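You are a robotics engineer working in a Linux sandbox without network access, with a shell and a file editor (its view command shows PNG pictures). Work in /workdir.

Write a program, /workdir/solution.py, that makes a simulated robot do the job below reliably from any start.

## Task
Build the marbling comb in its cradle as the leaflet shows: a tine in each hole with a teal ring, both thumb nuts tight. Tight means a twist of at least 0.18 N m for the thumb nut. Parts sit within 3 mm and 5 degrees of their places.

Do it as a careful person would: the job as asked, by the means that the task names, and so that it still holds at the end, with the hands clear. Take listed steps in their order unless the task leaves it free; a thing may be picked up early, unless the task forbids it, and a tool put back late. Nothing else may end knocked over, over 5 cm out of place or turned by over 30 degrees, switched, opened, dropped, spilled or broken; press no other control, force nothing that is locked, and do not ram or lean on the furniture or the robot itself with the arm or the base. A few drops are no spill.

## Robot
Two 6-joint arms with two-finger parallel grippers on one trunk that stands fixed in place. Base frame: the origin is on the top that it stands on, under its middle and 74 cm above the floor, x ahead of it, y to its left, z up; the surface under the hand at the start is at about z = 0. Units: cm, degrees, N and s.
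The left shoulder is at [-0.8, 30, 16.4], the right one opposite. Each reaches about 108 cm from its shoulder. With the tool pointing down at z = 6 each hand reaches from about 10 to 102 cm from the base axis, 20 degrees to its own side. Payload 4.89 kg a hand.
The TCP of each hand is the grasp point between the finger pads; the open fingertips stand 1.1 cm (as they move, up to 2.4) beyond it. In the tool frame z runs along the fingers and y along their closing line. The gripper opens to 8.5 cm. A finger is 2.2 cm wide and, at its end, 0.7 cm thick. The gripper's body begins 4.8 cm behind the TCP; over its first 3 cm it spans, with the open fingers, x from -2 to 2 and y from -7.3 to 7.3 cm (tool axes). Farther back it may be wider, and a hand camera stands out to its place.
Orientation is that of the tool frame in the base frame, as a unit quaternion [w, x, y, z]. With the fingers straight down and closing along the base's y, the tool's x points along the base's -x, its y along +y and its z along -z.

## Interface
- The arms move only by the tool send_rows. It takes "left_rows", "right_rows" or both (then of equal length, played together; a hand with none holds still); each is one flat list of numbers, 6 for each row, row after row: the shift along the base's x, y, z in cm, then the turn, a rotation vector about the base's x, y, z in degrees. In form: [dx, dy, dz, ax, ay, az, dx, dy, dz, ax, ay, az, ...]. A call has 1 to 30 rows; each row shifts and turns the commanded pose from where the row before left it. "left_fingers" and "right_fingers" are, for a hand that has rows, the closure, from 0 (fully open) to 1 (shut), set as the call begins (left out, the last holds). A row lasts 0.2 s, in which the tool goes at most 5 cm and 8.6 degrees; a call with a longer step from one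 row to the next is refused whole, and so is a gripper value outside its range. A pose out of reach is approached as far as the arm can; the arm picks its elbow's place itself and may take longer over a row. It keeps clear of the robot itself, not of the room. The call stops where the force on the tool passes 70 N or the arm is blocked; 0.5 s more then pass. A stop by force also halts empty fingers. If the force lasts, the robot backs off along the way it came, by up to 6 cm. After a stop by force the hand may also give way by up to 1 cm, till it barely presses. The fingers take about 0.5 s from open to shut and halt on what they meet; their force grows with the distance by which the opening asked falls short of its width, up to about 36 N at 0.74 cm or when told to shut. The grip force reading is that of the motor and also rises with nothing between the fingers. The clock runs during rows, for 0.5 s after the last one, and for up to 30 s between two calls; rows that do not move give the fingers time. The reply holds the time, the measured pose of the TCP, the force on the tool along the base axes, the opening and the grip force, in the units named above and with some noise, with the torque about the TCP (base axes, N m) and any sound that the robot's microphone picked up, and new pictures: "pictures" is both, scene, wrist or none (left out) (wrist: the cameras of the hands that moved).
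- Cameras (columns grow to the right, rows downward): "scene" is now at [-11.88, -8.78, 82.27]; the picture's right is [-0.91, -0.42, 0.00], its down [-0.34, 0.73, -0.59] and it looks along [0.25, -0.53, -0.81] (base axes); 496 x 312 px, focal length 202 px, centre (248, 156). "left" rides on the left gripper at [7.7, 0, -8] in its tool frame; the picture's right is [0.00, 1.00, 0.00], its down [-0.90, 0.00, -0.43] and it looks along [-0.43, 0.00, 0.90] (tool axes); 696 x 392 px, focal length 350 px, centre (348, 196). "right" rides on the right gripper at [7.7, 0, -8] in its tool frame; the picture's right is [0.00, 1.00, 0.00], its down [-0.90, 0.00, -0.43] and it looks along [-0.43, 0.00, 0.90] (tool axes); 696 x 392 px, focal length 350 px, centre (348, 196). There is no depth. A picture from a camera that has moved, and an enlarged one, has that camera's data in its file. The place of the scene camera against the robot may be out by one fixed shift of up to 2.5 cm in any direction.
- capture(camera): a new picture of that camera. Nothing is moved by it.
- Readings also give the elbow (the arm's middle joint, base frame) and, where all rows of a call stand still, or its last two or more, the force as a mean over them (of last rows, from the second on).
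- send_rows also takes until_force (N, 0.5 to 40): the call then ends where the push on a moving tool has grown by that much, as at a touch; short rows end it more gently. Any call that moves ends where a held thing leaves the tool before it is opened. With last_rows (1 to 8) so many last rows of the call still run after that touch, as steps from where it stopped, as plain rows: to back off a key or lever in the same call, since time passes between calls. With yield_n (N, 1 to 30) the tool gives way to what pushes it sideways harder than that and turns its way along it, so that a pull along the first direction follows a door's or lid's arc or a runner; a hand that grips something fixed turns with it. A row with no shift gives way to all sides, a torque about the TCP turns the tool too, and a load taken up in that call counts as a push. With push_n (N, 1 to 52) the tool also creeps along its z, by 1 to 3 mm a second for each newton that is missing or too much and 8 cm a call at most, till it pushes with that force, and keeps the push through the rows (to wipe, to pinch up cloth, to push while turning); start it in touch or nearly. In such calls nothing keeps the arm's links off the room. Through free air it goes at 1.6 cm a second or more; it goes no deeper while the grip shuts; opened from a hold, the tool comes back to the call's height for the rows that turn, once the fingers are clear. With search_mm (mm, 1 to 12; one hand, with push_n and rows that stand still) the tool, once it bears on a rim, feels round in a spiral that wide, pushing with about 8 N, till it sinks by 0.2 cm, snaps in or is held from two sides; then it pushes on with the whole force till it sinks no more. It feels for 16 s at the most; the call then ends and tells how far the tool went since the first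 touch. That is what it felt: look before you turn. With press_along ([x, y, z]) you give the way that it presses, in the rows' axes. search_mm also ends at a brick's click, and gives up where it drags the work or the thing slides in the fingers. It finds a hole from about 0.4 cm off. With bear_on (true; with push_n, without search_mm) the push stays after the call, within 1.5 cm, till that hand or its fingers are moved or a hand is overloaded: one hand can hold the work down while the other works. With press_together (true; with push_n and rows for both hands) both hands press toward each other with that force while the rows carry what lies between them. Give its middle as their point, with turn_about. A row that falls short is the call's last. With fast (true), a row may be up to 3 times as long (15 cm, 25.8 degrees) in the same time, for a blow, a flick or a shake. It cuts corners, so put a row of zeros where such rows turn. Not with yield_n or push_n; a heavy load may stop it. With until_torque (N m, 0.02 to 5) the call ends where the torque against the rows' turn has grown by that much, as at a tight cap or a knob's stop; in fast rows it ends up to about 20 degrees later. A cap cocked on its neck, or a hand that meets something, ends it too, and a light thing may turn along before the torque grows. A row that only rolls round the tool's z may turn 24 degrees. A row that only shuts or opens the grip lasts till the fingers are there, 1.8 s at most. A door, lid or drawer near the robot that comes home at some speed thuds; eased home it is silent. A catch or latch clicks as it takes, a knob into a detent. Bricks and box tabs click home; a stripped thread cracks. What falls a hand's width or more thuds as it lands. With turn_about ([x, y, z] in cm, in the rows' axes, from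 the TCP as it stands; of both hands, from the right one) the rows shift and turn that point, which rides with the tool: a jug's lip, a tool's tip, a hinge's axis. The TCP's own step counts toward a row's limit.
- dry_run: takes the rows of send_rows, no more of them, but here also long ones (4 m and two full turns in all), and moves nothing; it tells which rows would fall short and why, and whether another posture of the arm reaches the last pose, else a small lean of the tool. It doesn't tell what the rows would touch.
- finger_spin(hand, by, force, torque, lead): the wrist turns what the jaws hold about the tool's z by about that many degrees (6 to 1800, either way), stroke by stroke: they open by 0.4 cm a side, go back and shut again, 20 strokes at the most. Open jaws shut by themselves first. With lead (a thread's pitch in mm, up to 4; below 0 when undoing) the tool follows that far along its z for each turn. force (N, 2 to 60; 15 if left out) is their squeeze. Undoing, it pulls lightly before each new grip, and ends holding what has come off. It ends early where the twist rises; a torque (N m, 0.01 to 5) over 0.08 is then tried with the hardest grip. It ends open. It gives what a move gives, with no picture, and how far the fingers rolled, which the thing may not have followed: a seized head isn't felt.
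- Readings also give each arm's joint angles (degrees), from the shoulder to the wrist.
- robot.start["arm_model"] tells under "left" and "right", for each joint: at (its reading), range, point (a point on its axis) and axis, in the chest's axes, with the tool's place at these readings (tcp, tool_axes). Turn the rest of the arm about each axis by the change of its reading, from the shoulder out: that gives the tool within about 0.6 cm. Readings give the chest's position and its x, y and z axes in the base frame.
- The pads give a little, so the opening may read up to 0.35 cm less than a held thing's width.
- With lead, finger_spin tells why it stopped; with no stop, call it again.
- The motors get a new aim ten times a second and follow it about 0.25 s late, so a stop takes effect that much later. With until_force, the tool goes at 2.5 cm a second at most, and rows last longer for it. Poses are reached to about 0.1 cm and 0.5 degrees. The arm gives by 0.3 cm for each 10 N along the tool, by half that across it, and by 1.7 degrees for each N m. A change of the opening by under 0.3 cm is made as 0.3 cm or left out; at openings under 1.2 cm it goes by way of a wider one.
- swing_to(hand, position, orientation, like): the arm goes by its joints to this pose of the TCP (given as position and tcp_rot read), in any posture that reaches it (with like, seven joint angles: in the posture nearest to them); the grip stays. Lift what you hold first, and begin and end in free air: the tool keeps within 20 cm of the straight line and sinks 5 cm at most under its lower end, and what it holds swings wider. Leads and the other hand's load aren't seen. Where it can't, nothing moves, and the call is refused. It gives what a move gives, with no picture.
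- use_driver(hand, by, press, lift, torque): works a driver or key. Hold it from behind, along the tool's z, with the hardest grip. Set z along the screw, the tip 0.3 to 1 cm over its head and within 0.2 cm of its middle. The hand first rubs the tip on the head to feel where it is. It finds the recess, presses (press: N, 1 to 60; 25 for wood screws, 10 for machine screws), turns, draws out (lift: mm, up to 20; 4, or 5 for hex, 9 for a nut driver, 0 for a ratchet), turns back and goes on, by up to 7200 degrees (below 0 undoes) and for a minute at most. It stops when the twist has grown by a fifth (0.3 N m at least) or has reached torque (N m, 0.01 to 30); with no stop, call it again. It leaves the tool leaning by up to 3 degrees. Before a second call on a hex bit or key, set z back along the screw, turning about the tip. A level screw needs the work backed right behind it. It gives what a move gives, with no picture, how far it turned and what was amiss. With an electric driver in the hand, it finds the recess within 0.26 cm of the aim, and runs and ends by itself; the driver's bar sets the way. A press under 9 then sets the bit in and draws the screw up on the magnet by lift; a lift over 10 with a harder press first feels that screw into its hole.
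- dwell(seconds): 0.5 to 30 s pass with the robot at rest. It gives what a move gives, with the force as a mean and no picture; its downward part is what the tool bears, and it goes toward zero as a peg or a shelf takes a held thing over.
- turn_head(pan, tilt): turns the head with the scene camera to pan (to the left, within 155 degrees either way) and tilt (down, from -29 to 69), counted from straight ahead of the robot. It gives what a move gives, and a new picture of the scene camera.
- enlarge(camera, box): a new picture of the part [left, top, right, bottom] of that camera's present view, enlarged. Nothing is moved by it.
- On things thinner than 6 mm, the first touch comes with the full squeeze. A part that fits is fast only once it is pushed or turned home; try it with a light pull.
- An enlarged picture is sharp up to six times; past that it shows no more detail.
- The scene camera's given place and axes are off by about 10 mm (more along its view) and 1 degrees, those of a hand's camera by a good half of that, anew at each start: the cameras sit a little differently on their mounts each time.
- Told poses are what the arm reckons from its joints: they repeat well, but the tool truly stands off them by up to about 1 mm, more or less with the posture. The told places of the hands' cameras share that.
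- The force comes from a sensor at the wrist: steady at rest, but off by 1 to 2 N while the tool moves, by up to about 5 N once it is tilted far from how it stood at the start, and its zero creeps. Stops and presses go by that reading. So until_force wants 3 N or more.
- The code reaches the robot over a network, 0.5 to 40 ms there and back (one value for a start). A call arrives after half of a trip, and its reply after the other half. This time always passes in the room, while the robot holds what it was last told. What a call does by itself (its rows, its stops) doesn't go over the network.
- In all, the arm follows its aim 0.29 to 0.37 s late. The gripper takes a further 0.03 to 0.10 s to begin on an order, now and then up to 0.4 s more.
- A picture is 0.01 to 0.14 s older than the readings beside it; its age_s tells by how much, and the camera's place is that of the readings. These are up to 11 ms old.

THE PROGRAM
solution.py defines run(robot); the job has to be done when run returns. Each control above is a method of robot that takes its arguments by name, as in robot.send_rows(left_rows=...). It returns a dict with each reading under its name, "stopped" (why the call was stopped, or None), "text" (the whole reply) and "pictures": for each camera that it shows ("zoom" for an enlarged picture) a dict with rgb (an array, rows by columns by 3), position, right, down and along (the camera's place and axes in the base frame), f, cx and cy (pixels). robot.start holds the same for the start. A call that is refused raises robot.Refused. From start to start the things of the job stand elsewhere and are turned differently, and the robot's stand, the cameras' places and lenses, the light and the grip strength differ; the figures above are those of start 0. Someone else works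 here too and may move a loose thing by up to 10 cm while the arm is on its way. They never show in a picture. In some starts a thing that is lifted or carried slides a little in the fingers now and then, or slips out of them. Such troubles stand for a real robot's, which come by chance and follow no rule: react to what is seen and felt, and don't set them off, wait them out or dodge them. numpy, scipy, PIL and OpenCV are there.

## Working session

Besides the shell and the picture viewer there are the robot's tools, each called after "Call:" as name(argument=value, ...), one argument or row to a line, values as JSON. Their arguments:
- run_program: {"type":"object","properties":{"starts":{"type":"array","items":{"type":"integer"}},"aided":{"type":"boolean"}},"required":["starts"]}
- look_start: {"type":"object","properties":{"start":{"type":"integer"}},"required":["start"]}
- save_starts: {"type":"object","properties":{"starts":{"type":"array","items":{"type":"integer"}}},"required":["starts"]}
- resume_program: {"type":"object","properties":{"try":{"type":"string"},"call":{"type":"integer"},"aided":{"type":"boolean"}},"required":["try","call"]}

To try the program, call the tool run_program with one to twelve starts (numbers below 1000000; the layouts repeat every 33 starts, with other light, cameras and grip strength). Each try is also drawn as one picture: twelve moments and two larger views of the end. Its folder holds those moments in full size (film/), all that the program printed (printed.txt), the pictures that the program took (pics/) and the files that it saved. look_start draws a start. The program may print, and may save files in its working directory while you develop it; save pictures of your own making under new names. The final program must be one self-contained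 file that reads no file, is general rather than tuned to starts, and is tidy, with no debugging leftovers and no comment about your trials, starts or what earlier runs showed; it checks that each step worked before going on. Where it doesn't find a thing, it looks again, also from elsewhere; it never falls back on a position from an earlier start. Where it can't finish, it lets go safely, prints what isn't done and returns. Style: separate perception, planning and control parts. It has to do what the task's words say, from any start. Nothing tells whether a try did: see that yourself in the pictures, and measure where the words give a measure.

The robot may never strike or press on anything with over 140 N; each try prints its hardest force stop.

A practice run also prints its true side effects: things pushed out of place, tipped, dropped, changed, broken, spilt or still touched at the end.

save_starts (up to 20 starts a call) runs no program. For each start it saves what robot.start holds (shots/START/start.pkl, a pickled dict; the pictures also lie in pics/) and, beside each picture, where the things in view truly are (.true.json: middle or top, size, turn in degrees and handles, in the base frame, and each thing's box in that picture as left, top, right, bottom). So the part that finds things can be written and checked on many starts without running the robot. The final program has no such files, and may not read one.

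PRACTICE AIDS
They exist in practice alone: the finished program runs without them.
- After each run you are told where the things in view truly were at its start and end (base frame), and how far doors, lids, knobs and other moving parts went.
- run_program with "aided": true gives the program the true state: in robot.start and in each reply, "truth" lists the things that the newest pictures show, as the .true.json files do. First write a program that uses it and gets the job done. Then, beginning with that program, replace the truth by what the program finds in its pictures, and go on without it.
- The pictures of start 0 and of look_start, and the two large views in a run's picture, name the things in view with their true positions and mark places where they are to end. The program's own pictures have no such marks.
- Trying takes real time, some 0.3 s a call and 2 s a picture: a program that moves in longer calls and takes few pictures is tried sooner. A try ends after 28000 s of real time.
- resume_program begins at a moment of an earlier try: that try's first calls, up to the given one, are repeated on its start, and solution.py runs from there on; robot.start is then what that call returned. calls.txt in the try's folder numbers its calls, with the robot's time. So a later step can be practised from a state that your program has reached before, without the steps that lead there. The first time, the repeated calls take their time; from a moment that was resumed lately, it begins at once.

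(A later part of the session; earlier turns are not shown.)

View /workdir/pics/sheet0.png

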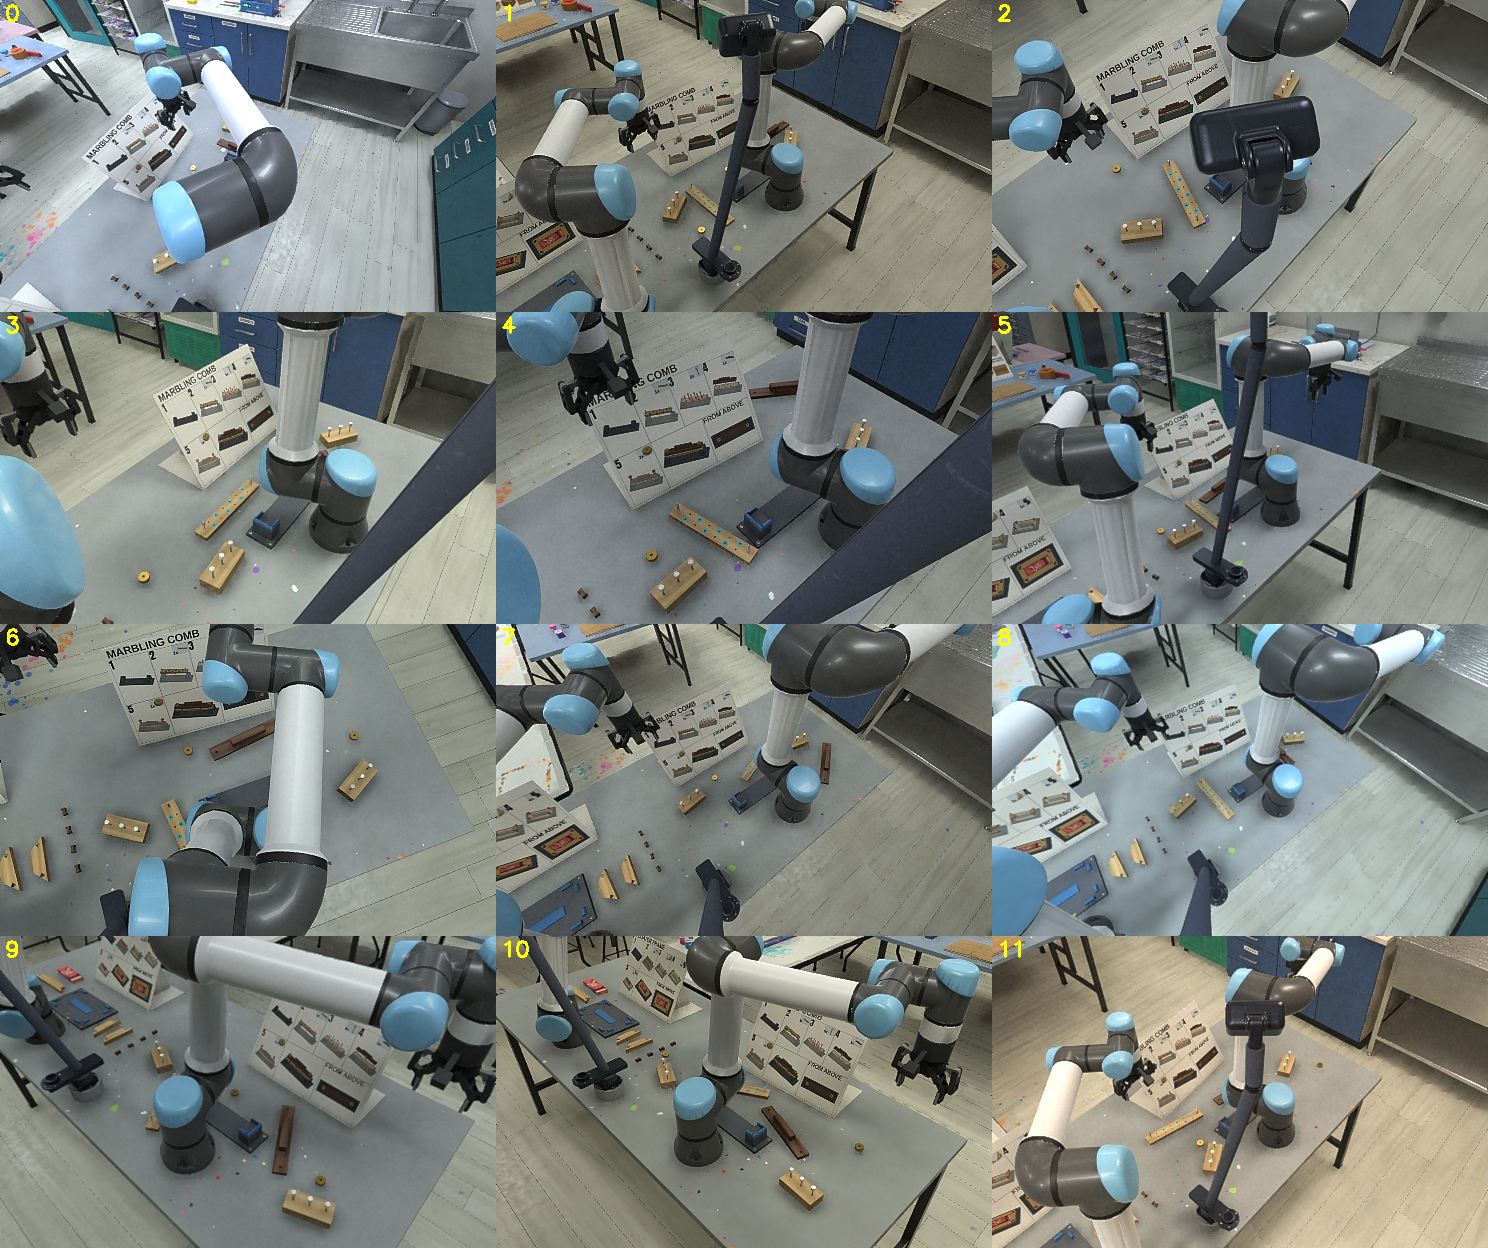

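View /workdir/pics/sheet1.png

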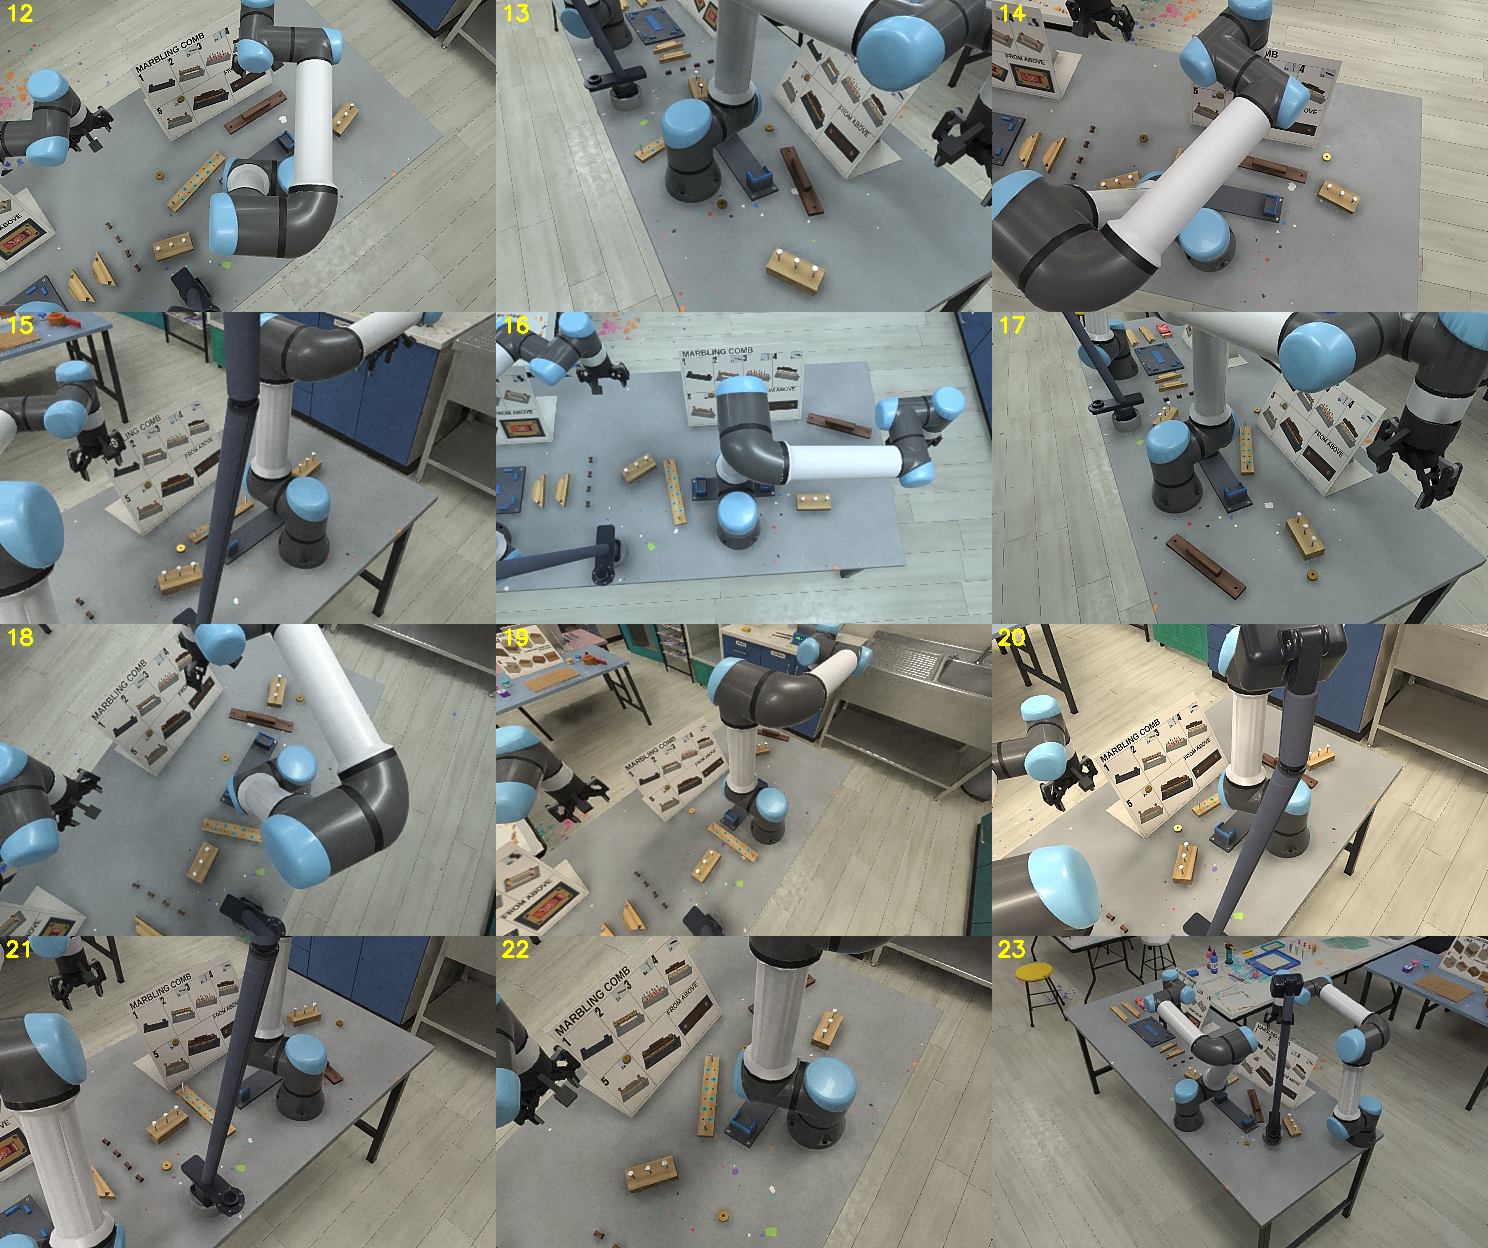

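View /workdir/pics/sheet2.png

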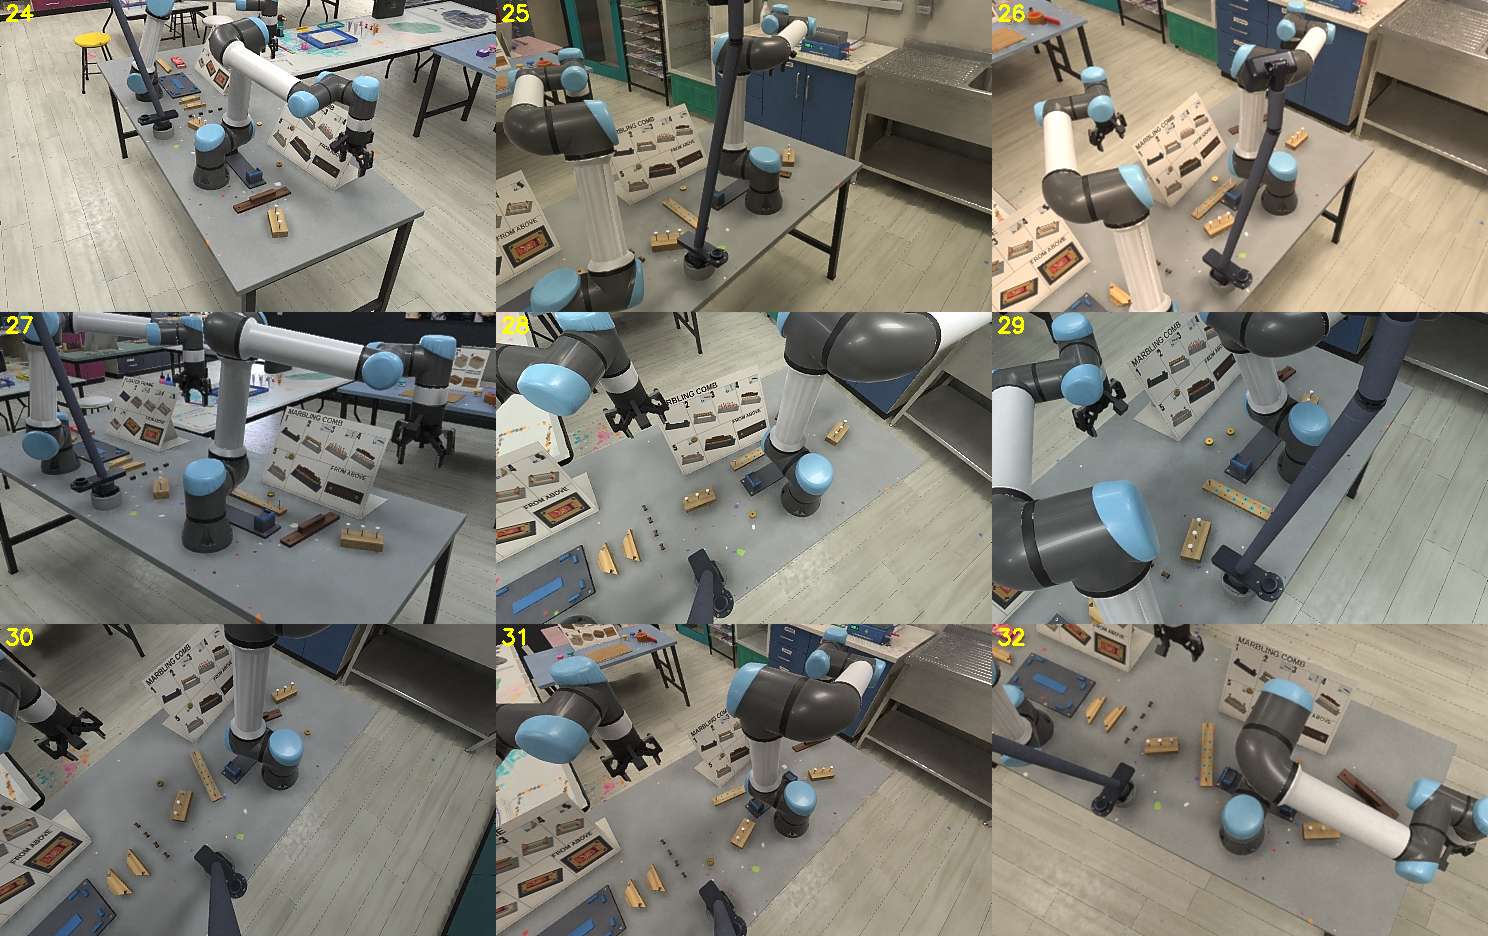

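```bash
cd /workdir; ls; python3 -c "
import pickle,json
s=pickle.load(open('shots/23/start.pkl','rb'))
print(s['text']); print(s['arm_model'])
print(json.load(open('shots/23/pics/000_scene.true.json')))
import scipy, cv2, numpy; print(scipy.__version__, cv2.__version__, numpy.__version__)
"
```

```text
pics
runs
sheet.py
shots
start0
survey.py
time: 0.0
left_position: [35.19, 52.29, 34.88]
left_tcp_rot: [0.0, 0.0, 1.0, 0.001]
left_ft_force: [0.0, 0.0, 0.0]
left_ft_torque: [0.0, 0.0, 0.0]
left_opening: 8.52
left_grip_force: 0.0
left_joint angles: [-45.0, -29.4, 0.0, 111.1, 81.7, 90.1, -45.0]
left_elbow: [-8.29, 26.71, 53.4]
right_position: [38.81, 1.69, 36.58]
right_tcp_rot: [0.001, -0.001, 1.0, 0.001]
right_ft_force: [0.0, 0.0, 0.0]
right_ft_torque: [0.0, 0.0, 0.0]
right_opening: 8.52
right_grip_force: 0.0
right_joint angles: [38.9, 5.1, 0.0, 81.9, 87.1, 90.0, 38.8]
right_elbow: [8.5, -39.1, 58.7]
chest position: [-0.01, -0.02, 16.4]
chest axes: [[1.0, 0.0002, 0.0], [-0.0002, 1.0, 0.0], [0.0, 0.0, 1.0]]
{'left': {'at': [-44.99, -29.44, 0.0, 111.13, 81.72, 90.06, -45.02], 'range': [[-170.0, 170.0], [-95.0, 112.0], [0.0, 0.0], [2.0, 164.0], [-66.0, 273.0], [-170.0, 170.0], [-175.0, 175.0]], 'point': [[6.0, 42.0, 0.0], [15.76, 32.24, 0.0], [15.76, 32.24, 0.0], [-8.28, 26.74, 37.02], [19.16, 54.16, 42.68], [28.13, 45.18, 42.68], [35.2, 52.26, 32.68]], 'axis': [[0.0, 0.0, -1.0], [-0.7069, 0.7073, 0.0], [0.0, 0.0, 0.0], [-0.7069, 0.7073, 0.0], [0.7069, -0.7073, 0.0], [0.7073, 0.7069, 0.0004], [0.0004, -0.001, 1.0]], 'slides': [False, False, False, False, False, False, False], 'tcp': [35.2, 52.27, 18.48], 'tool_axes': [[-1.0, 0.0005, 0.0004], [0.0005, 1.0, 0.001], [-0.0004, 0.001, -1.0]]}, 'right': {'at': [38.89, 5.09, 0.0, 81.94, 87.11, 89.99, 38.83], 'range': [[-170.0, 170.0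], [-95.0, 112.0], [0.0, 0.0], [2.0, 164.0], [-66.0, 273.0], [-170.0, 170.0], [-175.0, 175.0]], 'point': [[6.0, -42.0, 0.0], [-2.66, -31.26, 0.0], [-2.66, -31.26, 0.0], [8.49, -39.09, 42.34], [38.96, -14.51, 44.37], [30.99, -4.62, 44.37], [38.78, 1.66, 34.38]], 'axis': [[0.0, 0.0, 1.0], [-0.6279, 0.7783, 0.0], [0.0, 0.0, 0.0], [-0.6279, 0.7783, 0.0], [0.6279, -0.7783, 0.0], [-0.7783, -0.6279, -0.0014], [0.001, 0.001, -1.0]], 'slides': [False, False, False, False, False, False, False], 'tcp': [38.8, 1.68, 20.17], 'tool_axes': [[-1.0, -0.001, -0.001], [-0.001, 1.0, 0.001], [0.001, 0.001, -1.0]]}}
{'time_s': 0.0, 'things': [{'name': 'comb spine', 'centre': [32.2, 29.8, 2.4], 'size': [24.0, 4.0, 4.8], 'yaw': -39.0, 'tilt': 0, 'foot_top_z': [0.0, 4.8], 'box': [235, 137, 247, 150]}, {'name': 'comb tine', 'centre': [39.8, 47.7, 3.3], 'size': [1.2, 1.2, 5.8], 'yaw': -121.0, 'tilt': 1, 'foot_top_z': [0.4, 6.2]}, {'name': 'comb tine', 'centre': [37.6, 44.3, 3.3], 'size': [1.2, 1.2, 5.8], 'yaw': -121.0, 'tilt': 1, 'foot_top_z': [0.4, 6.2]}, {'name': 'comb tine', 'centre': [35.5, 41.0, 3.3], 'size': [1.2, 1.2, 5.8], 'yaw': -121.0, 'tilt': 1, 'foot_top_z': [0.4, 6.2]}, {'name': 'comb handle bar', 'centre': [20.6, 9.8, 1.8], 'size': [24.0, 4.0, 3.6], 'yaw': 16.0, 'tilt': 0, 'foot_top_z': [0.0, 3.6], 'box': [255, 153, 272, 187]}, {'name': 'thumb nut', 'centre': [55.8, 34.9, 0.7], 'size': [2.6, 2.6, 1.4], 'yaw': -155.0, 'tilt': 0, 'foot_top_z': [0.0, 1.4]}, {'name': 'comb leaflet', 'centre': [40.9, 0.4, 13.3], 'size': [42.0, 19.3, 26.5], 'yaw': -130.0, 'tilt': 0, 'foot_top_z': [0.0, 26.5], 'box': [245, 86, 327, 174]}, {'name': 'tine holder', 'centre': [37.6, 44.4, 1.4], 'size': [11.6, 5.4, 2.8], 'yaw': -123.0, 'tilt': 0, 'foot_top_z': [0.0, 2.8], 'box': [192, 133, 208, 144]}, {'name': 'walnut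 bow tie', 'centre': [47.4, 58.0, 0.7], 'size': [2.0, 1.2, 1.4], 'yaw': -41.0, 'tilt': 0, 'foot_top_z': [0.0, 1.4]}, {'name': 'walnut bow tie', 'centre': [51.3, 54.1, 0.7], 'size': [2.0, 1.2, 1.4], 'yaw': -51.0, 'tilt': 0, 'foot_top_z': [0.0, 1.4]}, {'name': 'walnut bow tie', 'centre': [55.1, 50.2, 0.7], 'size': [2.0, 1.2, 1.4], 'yaw': -42.0, 'tilt': 0, 'foot_top_z': [0.0, 1.4]}, {'name': 'short frame bar', 'centre': [58.1, 60.9, 0.9], 'size': [12.4, 4.4, 1.8], 'yaw': -48.0, 'tilt': 0, 'foot_top_z': [0.0, 1.8], 'box': [174, 114, 193, 124]}, {'name': 'walnut bow tie', 'centre': [59.0, 46.3, 0.7], 'size': [2.0, 1.2, 1.4], 'yaw': -37.0, 'tilt': 0, 'foot_top_z': [0.0, 1.4]}]}
1.16.1 4.12.0 2.3.5
```

```bash
cd /workdir; cat > solution.py <<'E'
import numpy as np, os, sys, time
def run(robot):
    print(os.getcwd(), os.listdir('.'), sys.version, os.cpu_count())
    print([m for m in dir(robot) if not m.startswith('_')])
    print(robot.start.get('truth'))
    for box in ([40,0,160,75],[110,0,230,75],[50,50,170,125],[110,30,230,105],[80,100,200,175],[130,70,250,145],[180,110,330,220]):
        r=robot.enlarge(camera='scene', box=box)
        z=r['pictures']['zoom']
        print({k:(v.shape if k=='rgb' else v) for k,v in z.items()})
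    print(r.keys()); print(r['text'])
    r=robot.dry_run(left_rows=[-28,-24,-20,0,0,0, 0,-12,0,0,0,0, 0,-6,0,0,0,0, 0,-6,0,0,0,0])
    print(r)
    r=robot.dry_run(right_rows=[-16,35,-10,0,0,0, 0,0,-14,0,0,0])
    print(r)
E
```

```text
(no output)
```

Call:
run_program(
  starts=[22],
  aided=true,
)

```text
start 22: the program ran to its end; ended at 0 s after 9 calls; force stops 0; side effects: none; picture: runs/004_start22/film.png
truly, at the start (base frame, cm): comb spine middle [33.7, -33.3, 2.4], turned -59.0 degrees; comb tine middle [35.1, -4.8, 3.3], turned -127.0 degrees; comb tine middle [32.6, -7.9, 3.3], turned -127.0 degrees; comb tine middle [30.0, -11.0, 3.3], turned -127.0 degrees; comb handle bar middle [35.1, -75.0, 1.8], turned 69.0 degrees; thumb nut middle [12.6, -9.2, 0.7], turned 84.0 degrees; tine holder middle [32.5, -7.8, 1.4], turned -129.0 degrees; walnut bow tie middle [34.0, 9.5, 0.7], turned 8.0 degrees; comb leaflet middle [56.4, -37.8, 13.3], turned -90.0 degrees; tine holder middle [16.8, -69.5, 1.4], turned -83.0 degrees
truly, at the end (base frame, cm): comb spine middle [33.7, -33.3, 2.4], turned -59.0 degrees; comb tine middle [35.1, -4.8, 3.3], turned -127.0 degrees; comb tine middle [32.6, -7.9, 3.3], turned -127.0 degrees; comb tine middle [30.0, -11.0, 3.3], turned -127.0 degrees; comb handle bar middle [35.1, -75.0, 1.8], turned 69.0 degrees; thumb nut middle [12.6, -9.2, 0.7], turned 84.0 degrees; thumb nut middle [33.6, -51.0, 0.7], turned 31.0 degrees; tine holder middle [32.5, -7.8, 1.4], turned -129.0 degrees; walnut bow tie middle [34.0, 9.5, 0.7], turned 8.0 degrees; comb leaflet middle [56.4, -37.8, 13.3], turned -90.0 degrees; tine holder middle [16.8, -69.5, 1.4], turned -83.0 degrees
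.5, -7.8, 1.4], 'size': [11.6, 5.4, 2.8], 'yaw': -129.0, 'tilt': 0, 'foot_top_z': [0.0, 2.8]}, {'name': 'walnut bow tie', 'centre': [34.0, 9.5, 0.7], 'size': [2.0, 1.2, 1.4], 'yaw': 8.0, 'tilt': 0, 'foot_top_z': [0.0, 1.4]}, {'name': 'comb leaflet', 'centre': [56.4, -37.8, 13.3], 'size': [42.0, 19.3, 26.5], 'yaw': -90.0, 'tilt': 0, 'foot_top_z': [0.0, 26.5]}, {'name': 'tine holder', 'centre': [16.8, -69.5, 1.4], 'size': [11.6, 5.4, 2.8], 'yaw': -83.0, 'tilt': 0, 'foot_top_z': [0.0, 2.8]}], 'pictures': {}}
{'stopped': None, 'text': "right hand would fall short: row 1, 2 (row 1: the arm would meet the robot's body; short by 1.1 cm and 0.0 degrees; no clear posture reaches the last pose from here; it does with the tool turned by [0.0, 15.0, 0.0] degrees about the base axes)", 'right hand would fall short': "row 1, 2 (row 1: the arm would meet the robot's body; short by 1.1 cm and 0.0 degrees; no clear posture reaches the last pose from here; it does with the tool turned by [0.0, 15.0, 0.0] degrees about the base axes)", 'truth': [{'name': 'comb spine', 'centre': [33.7, -33.3, 2.4], 'size': [24.0, 4.0, 4.8], 'yaw': -59.0, 'tilt': 0, 'foot_top_z': [0.0, 4.8]}, {'name': 'comb tine', 'centre': [35.1, -4.8, 3.3], 'size': [1.2, 1.2, 5.8], 'yaw': -127.0, 'tilt': 1, 'foot_top_z': [0.4, 6.2]}, {'name': 'comb tine', 'centre': [32.6, -7.9, 3.3], 'size': [1.2, 1.2, 5.8], 'yaw': -127.0, 'tilt': 1, 'foot_top_z': [0.4, 6.2]}, {'name': 'comb tine', 'centre': [30.0, -11.0, 3.3], 'size': [1.2, 1.2, 5.8], 'yaw': -127.0, 'tilt': 1, 'foot_top_z': [0.4, 6.2]}, {'name': 'comb handle bar', 'centre': [35.1, -75.0, 1.8], 'size': [24.0, 4.0, 3.6], 'yaw': 69.0, 'tilt': 0, 'foot_top_z': [0.0, 3.6]}, {'name': 'thumb nut', 'centre': [12.6, -9.2, 0.7], 'size': [2.6, 2.6, 1.4], 'yaw': 84.0, 'tilt': 0, 'foot_top_z':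 [0.0, 1.4]}, {'name': 'thumb nut', 'centre': [33.6, -51.0, 0.7], 'size': [2.6, 2.6, 1.4], 'yaw': 31.0, 'tilt': 0, 'foot_top_z': [0.0, 1.4]}, {'name': 'tine holder', 'centre': [32.5, -7.8, 1.4], 'size': [11.6, 5.4, 2.8], 'yaw': -129.0, 'tilt': 0, 'foot_top_z': [0.0, 2.8]}, {'name': 'walnut bow tie', 'centre': [34.0, 9.5, 0.7], 'size': [2.0, 1.2, 1.4], 'yaw': 8.0, 'tilt': 0, 'foot_top_z': [0.0, 1.4]}, {'name': 'comb leaflet', 'centre': [56.4, -37.8, 13.3], 'size': [42.0, 19.3, 26.5], 'yaw': -90.0, 'tilt': 0, 'foot_top_z': [0.0, 26.5]}, {'name': 'tine holder', 'centre': [16.8, -69.5, 1.4], 'size': [11.6, 5.4, 2.8], 'yaw': -83.0, 'tilt': 0, 'foot_top_z': [0.0, 2.8]}], 'pictures': {}}
```

```bash
cd /workdir; ls -R runs/004_start22 | head -50; cut -c1-700 runs/004_start22/printed.txt; cat runs/004_start22/calls.txt
```

```text
runs/004_start22:
calls.txt
film
film.png
pics
printed.txt
solution.py

runs/004_start22/film:
00_0s.png
01_0s.png
02_0s.png
03_0s.png
04_0s.png
05_0s.png
06_0s.png
07_0s.png
08_0s.png
09_0s.png
10_0s.png
11_0s.png

runs/004_start22/pics:
000_left.json
000_left.png
000_right.json
000_right.png
000_scene.json
000_scene.png
001_zoom.json
001_zoom.png
002_zoom.json
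002_zoom.png
003_zoom.json
003_zoom.png
004_zoom.json
004_zoom.png
005_zoom.json
005_zoom.png
006_zoom.json
006_zoom.png
007_zoom.json
007_zoom.png
/workdir/runs/004_start22 ['.link', 'solution.py', 'printed.txt', 'pics'] 3.13.15 (main, Aug  5 2026, 12:25:43) [GCC 15.3.0] 2
['Refused', 'start']
[{'name': 'comb spine', 'centre': [33.7, -33.3, 2.4], 'size': [24.0, 4.0, 4.8], 'yaw': -59.0, 'tilt': 0, 'foot_top_z': [0.0, 4.8]}, {'name': 'comb tine', 'centre': [35.1, -4.8, 3.3], 'size': [1.2, 1.2, 5.8], 'yaw': -127.0, 'tilt': 1, 'foot_top_z': [0.4, 6.2]}, {'name': 'comb tine', 'centre': [32.6, -7.9, 3.3], 'size': [1.2, 1.2, 5.8], 'yaw': -127.0, 'tilt': 1, 'foot_top_z': [0.4, 6.2]}, {'name': 'comb tine', 'centre': [30.0, -11.0, 3.3], 'size': [1.2, 1.2, 5.8], 'yaw': -127.0, 'tilt': 1, 'foot_top_z': [0.4, 6.2]}, {'name': 'comb handle bar', 'centre': [35.1, -75.0, 1.8], 'size': [24.0, 4.0, 3.6], 'yaw': 69.0, 'tilt': 0, 'foot_top_z': [0.0, 3.6]}, {'name': 'thumb nut', 'centre': [12.6, -9.2, 
{'position': array([-1.79,  3.05, 92.86]), 'right': array([-0.8454, -0.5341,  0.    ]), 'down': array([-0.4731,  0.7489, -0.4641]), 'along': array([ 0.2479, -0.3924, -0.8858]), 'f': 1614.1, 'cx': 859.7, 'cy': 644.8, 'age_s': 0.093, 'rgb': (312, 496, 3)}
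{'position': array([-1.79,  3.05, 92.86]), 'right': array([-0.8454, -0.5341,  0.    ]), 'down': array([-0.4731,  0.7489, -0.4641]), 'along': array([ 0.2479, -0.3924, -0.8858]), 'f': 1614.1, 'cx': 570.4, 'cy': 644.8, 'age_s': 0.076, 'rgb': (312, 496, 3)}
{'position': array([-1.79,  3.05, 92.86]), 'right': array([-0.8454, -0.5341,  0.    ]), 'down': array([-0.4731,  0.7489, -0.4641]), 'along': array([ 0.2479, -0.3924, -0.8858]), 'f': 1614.1, 'cx': 818.4, 'cy': 439.1, 'age_s': 0.116, 'rgb': (312, 496, 3)}
{'position': array([-1.79,  3.05, 92.86]), 'right': array([-0.8454, -0.5341,  0.    ]), 'down': array([-0.4731,  0.7489, -0.4641]), 'along': array([ 0.2479, -0.3924, -0.8858]), 'f': 1614.1, 'cx': 570.4, 'cy': 521.8, 'age_s': 0.099, 'rgb': (312, 496, 3)}
{'position': array([-1.79,  3.05, 92.86]), 'right': array([-0.8454, -0.5341,  0.    ]), 'down': array([-0.4731,  0.7489, -0.4641]), 'along': array([ 0.2479, -0.3924, -0.8858]), 'f': 1614.1, 'cx': 694.4, 'cy': 232.5, 'age_s': 0.072, 'rgb': (312, 496, 3)}
{'position': array([-1.79,  3.05, 92.86]), 'right': array([-0.8454, -0.5341,  0.    ]), 'down': array([-0.4731,  0.7489, -0.4641]), 'along': array([ 0.2479, -0.3924, -0.8858]), 'f': 1614.1, 'cx': 487.7, 'cy': 356.5, 'age_s': 0.122, 'rgb': (312, 496, 3)}
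{'position': array([-1.79,  3.05, 92.86]), 'right': array([-0.8454, -0.5341,  0.    ]), 'down': array([-0.4731,  0.7489, -0.4641]), 'along': array([ 0.2479, -0.3924, -0.8858]), 'f': 1107.6, 'cx': 228.1, 'cy': 130.5, 'age_s': 0.096, 'rgb': (312, 496, 3)}
dict_keys(['stopped', 'text', '2.84 times; it has an f, cx and cy of its own', 'truth', 'pictures'])
2.84 times; it has an f, cx and cy of its own
{'stopped': None, 'text': 'left hand would fall short: row 1, 2, 3, 4 (row 1: the arm would meet the other arm; short by 10.1 cm and 0.0 degrees; no clear posture reaches the last pose from here)', 'left hand would fall short': 'row 1, 2, 3, 4 (row 1: the arm would meet the other arm; short by 10.1 cm and 0.0 degrees; no clear posture reaches the last pose from here)', 'truth': [{'name': 'comb spine', 'centre': [33.7, -33.3, 2.4], 'size': [24.0, 4.0, 4.8], 'yaw': -59.0, 'tilt': 0, 'foot_top_z': [0.0, 4.8]}, {'name': 'comb tine', 'centre': [35.1, -4.8, 3.3], 'size': [1.2, 1.2, 5.8], 'yaw': -127.0, 'tilt': 1, 'foot_top_z': [0.4, 6.2]}, {'name': 'comb tine', 'centre': [32.6, -7.9, 3.3], 'size':
{'stopped': None, 'text': "right hand would fall short: row 1, 2 (row 1: the arm would meet the robot's body; short by 1.1 cm and 0.0 degrees; no clear posture reaches the last pose from here; it does with the tool turned by [0.0, 15.0, 0.0] degrees about the base axes)", 'right hand would fall short': "row 1, 2 (row 1: the arm would meet the robot's body; short by 1.1 cm and 0.0 degrees; no clear posture reaches the last pose from here; it does with the tool turned by [0.0, 15.0, 0.0] degrees about the base axes)", 'truth': [{'name': 'comb spine', 'centre': [33.7, -33.3, 2.4], 'size': [24.0, 4.0, 4.8], 'yaw': -59.0, 'tilt': 0, 'foot_top_z': [0.0, 4.8]}, {'name': 'comb tine', 'centre': [35.1
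1 0.0 s enlarge
2 0.1 s enlarge
3 0.1 s enlarge
4 0.2 s enlarge
5 0.2 s enlarge
6 0.3 s enlarge
7 0.3 s enlarge
8 0.3 s dry_run
9 0.4 s dry_run
```

```bash
cd /workdir; cat > mont.py <<'E'
import sys, cv2, numpy as np
out=sys.argv[1]; cols=int(sys.argv[2]); ims=[cv2.imread(f) for f in sys.argv[3:]]
h=max(i.shape[0] for i in ims); w=max(i.shape[1] for i in ims)
o=[]
for f,i in zip(sys.argv[3:],ims):
    c=np.zeros((h,w,3),np.uint8); c[:i.shape[0],:i.shape[1]]=i
    cv2.putText(c,f.split('/')[-1][:-4],(3,14),0,0.45,(0,255,255),1); o.append(c)
while len(o)%cols: o.append(np.zeros((h,w,3),np.uint8))
cv2.imwrite(out,np.vstack([np.hstack(o[k:k+cols]) for k in range(0,len(o),cols)]))
E
python3 mont.py pics/m.png 3 runs/004_start22/pics/00[1-7]_zoom.png
```

```text
(no output)
```

View /workdir/pics/m.png

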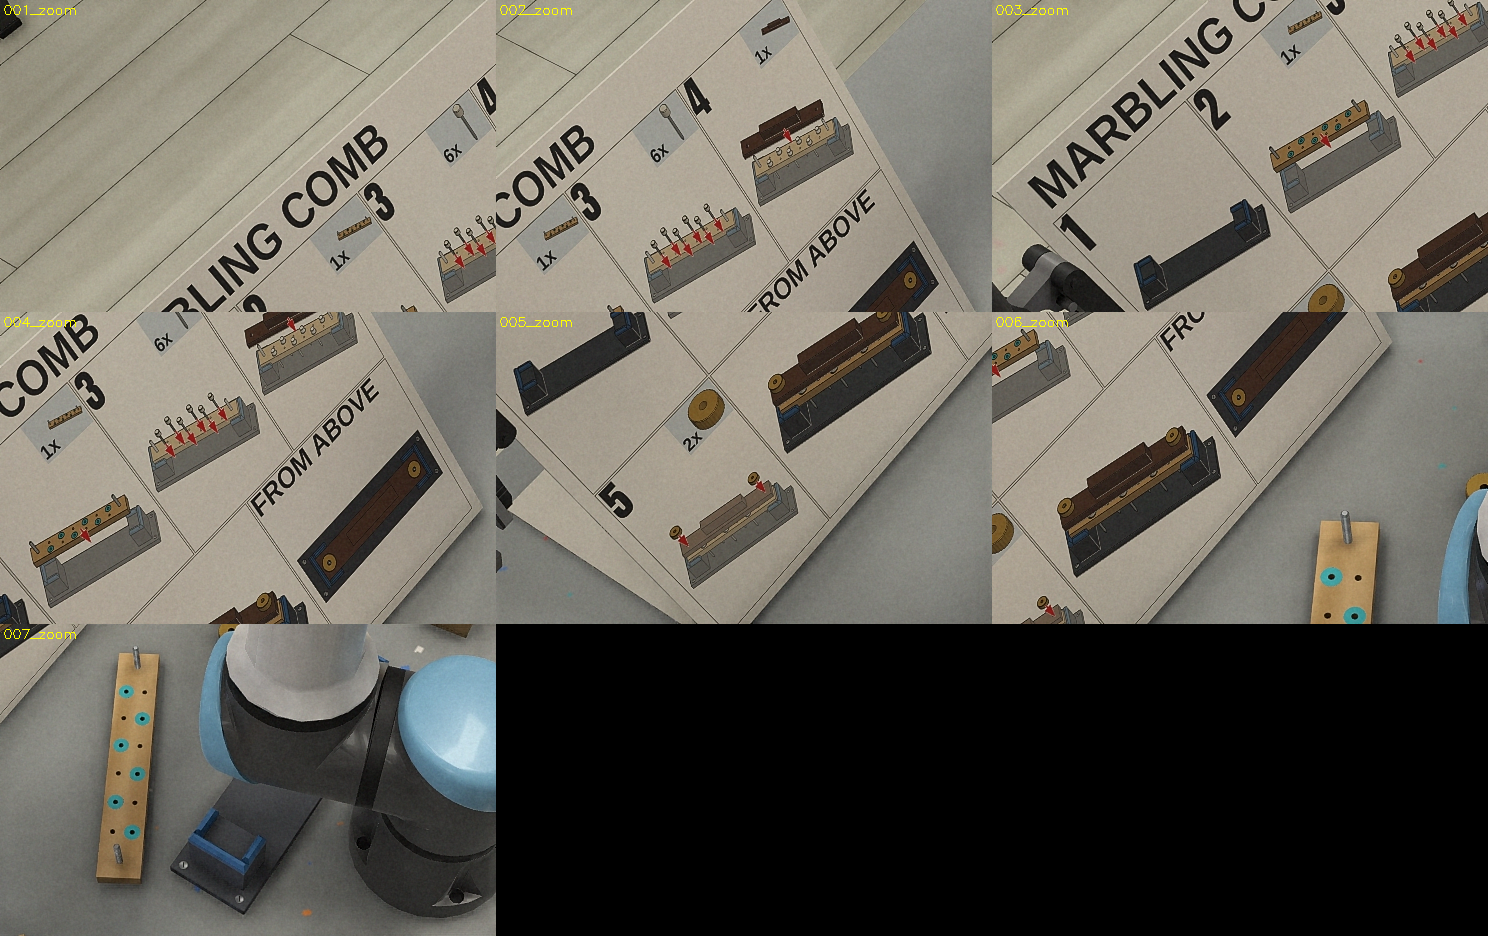

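View /workdir/runs/004_start22/film.png

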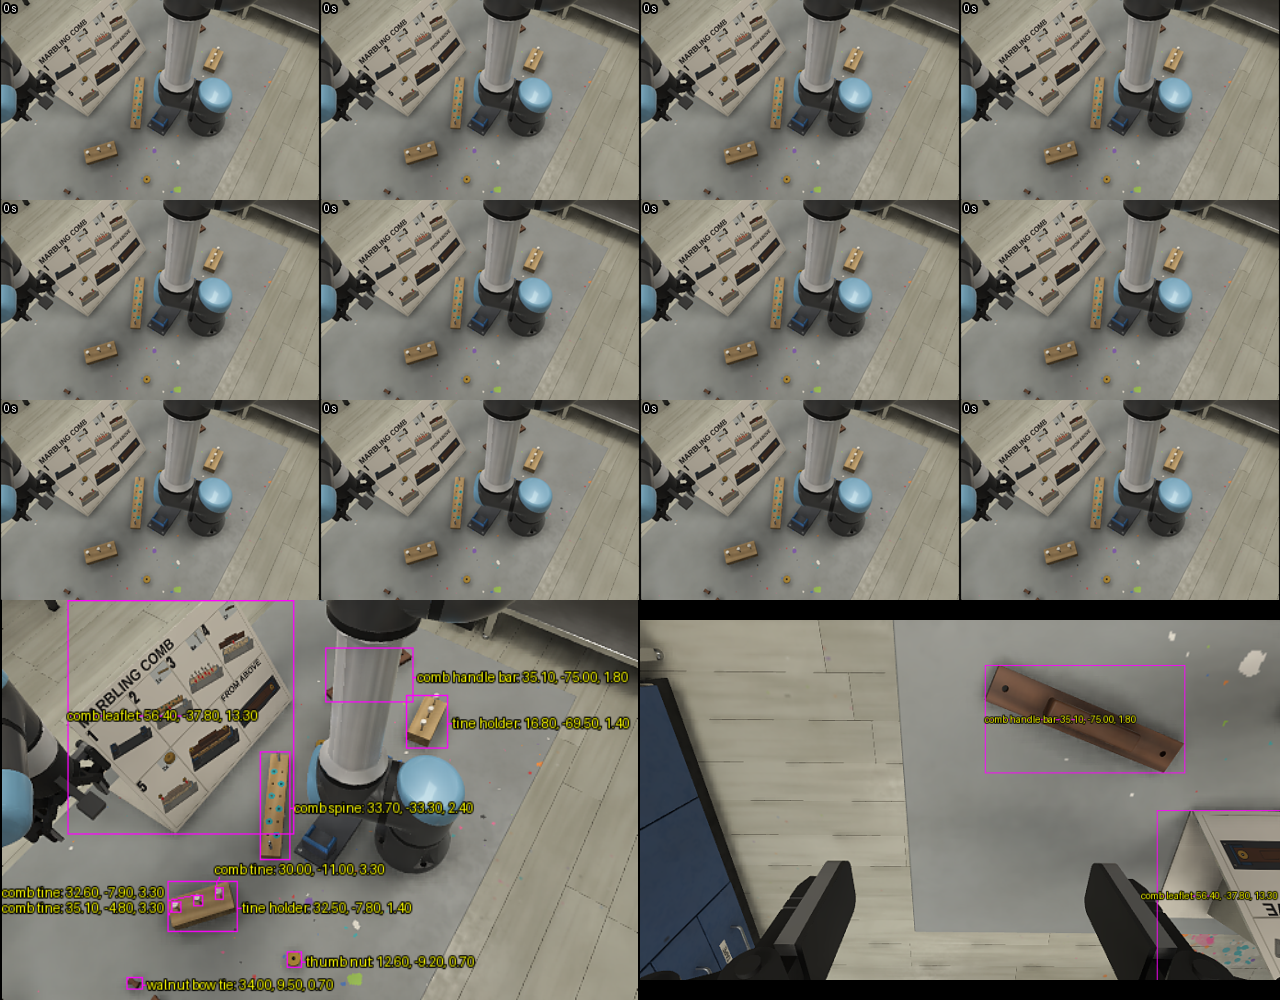

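```bash
cd /workdir; cat > ortho.py <<'E'
import pickle, numpy as np, cv2, sys
def proj(p,P):
    d=P-p['position']; z=d@p['along']
    return p['cx']+p['f']*(d@p['right'])/z, p['cy']+p['f']*(d@p['down'])/z
ims=[]
for n in range(33):
    s=pickle.load(open(f'shots/{n}/start.pkl','rb')); p=s['pictures']['scene']
    S=5
    xs=40-np.arange(0,40*S)/S; ys=(-18 if n!=23 else 45)-np.arange(0,48*S)/S
    X,Y=np.meshgrid(xs,ys,indexing='ij'); P=np.stack([X,Y,np.full_like(X,4.0)],-1)
    u,v=proj(p,P)
    im=cv2.remap(p['rgb'],(u-0.5).astype('f4'),(v-0.5).astype('f4'),cv2.INTER_CUBIC)
    im=np.clip(im*1.3,0,255).astype('u1')
    for x in (10,20,30):
        for y in (-30,-42,-54):
            cv2.circle(im,(int((-18-y)*S),int((40-x)*S)),1,(255,0,0),-1)
    cv2.putText(im,str(n),(5,20),0,0.7,(255,255,0),2); ims.append(im)
while len(ims)%6: ims.append(np.zeros_like(ims[0]))
cv2.imwrite('pics/m.png',np.vstack([np.hstack(ims[i:i+6]) for i in range(0,len(ims),6)])[...,::-1])
E
python3 ortho.py
```

```text
(no output)
```

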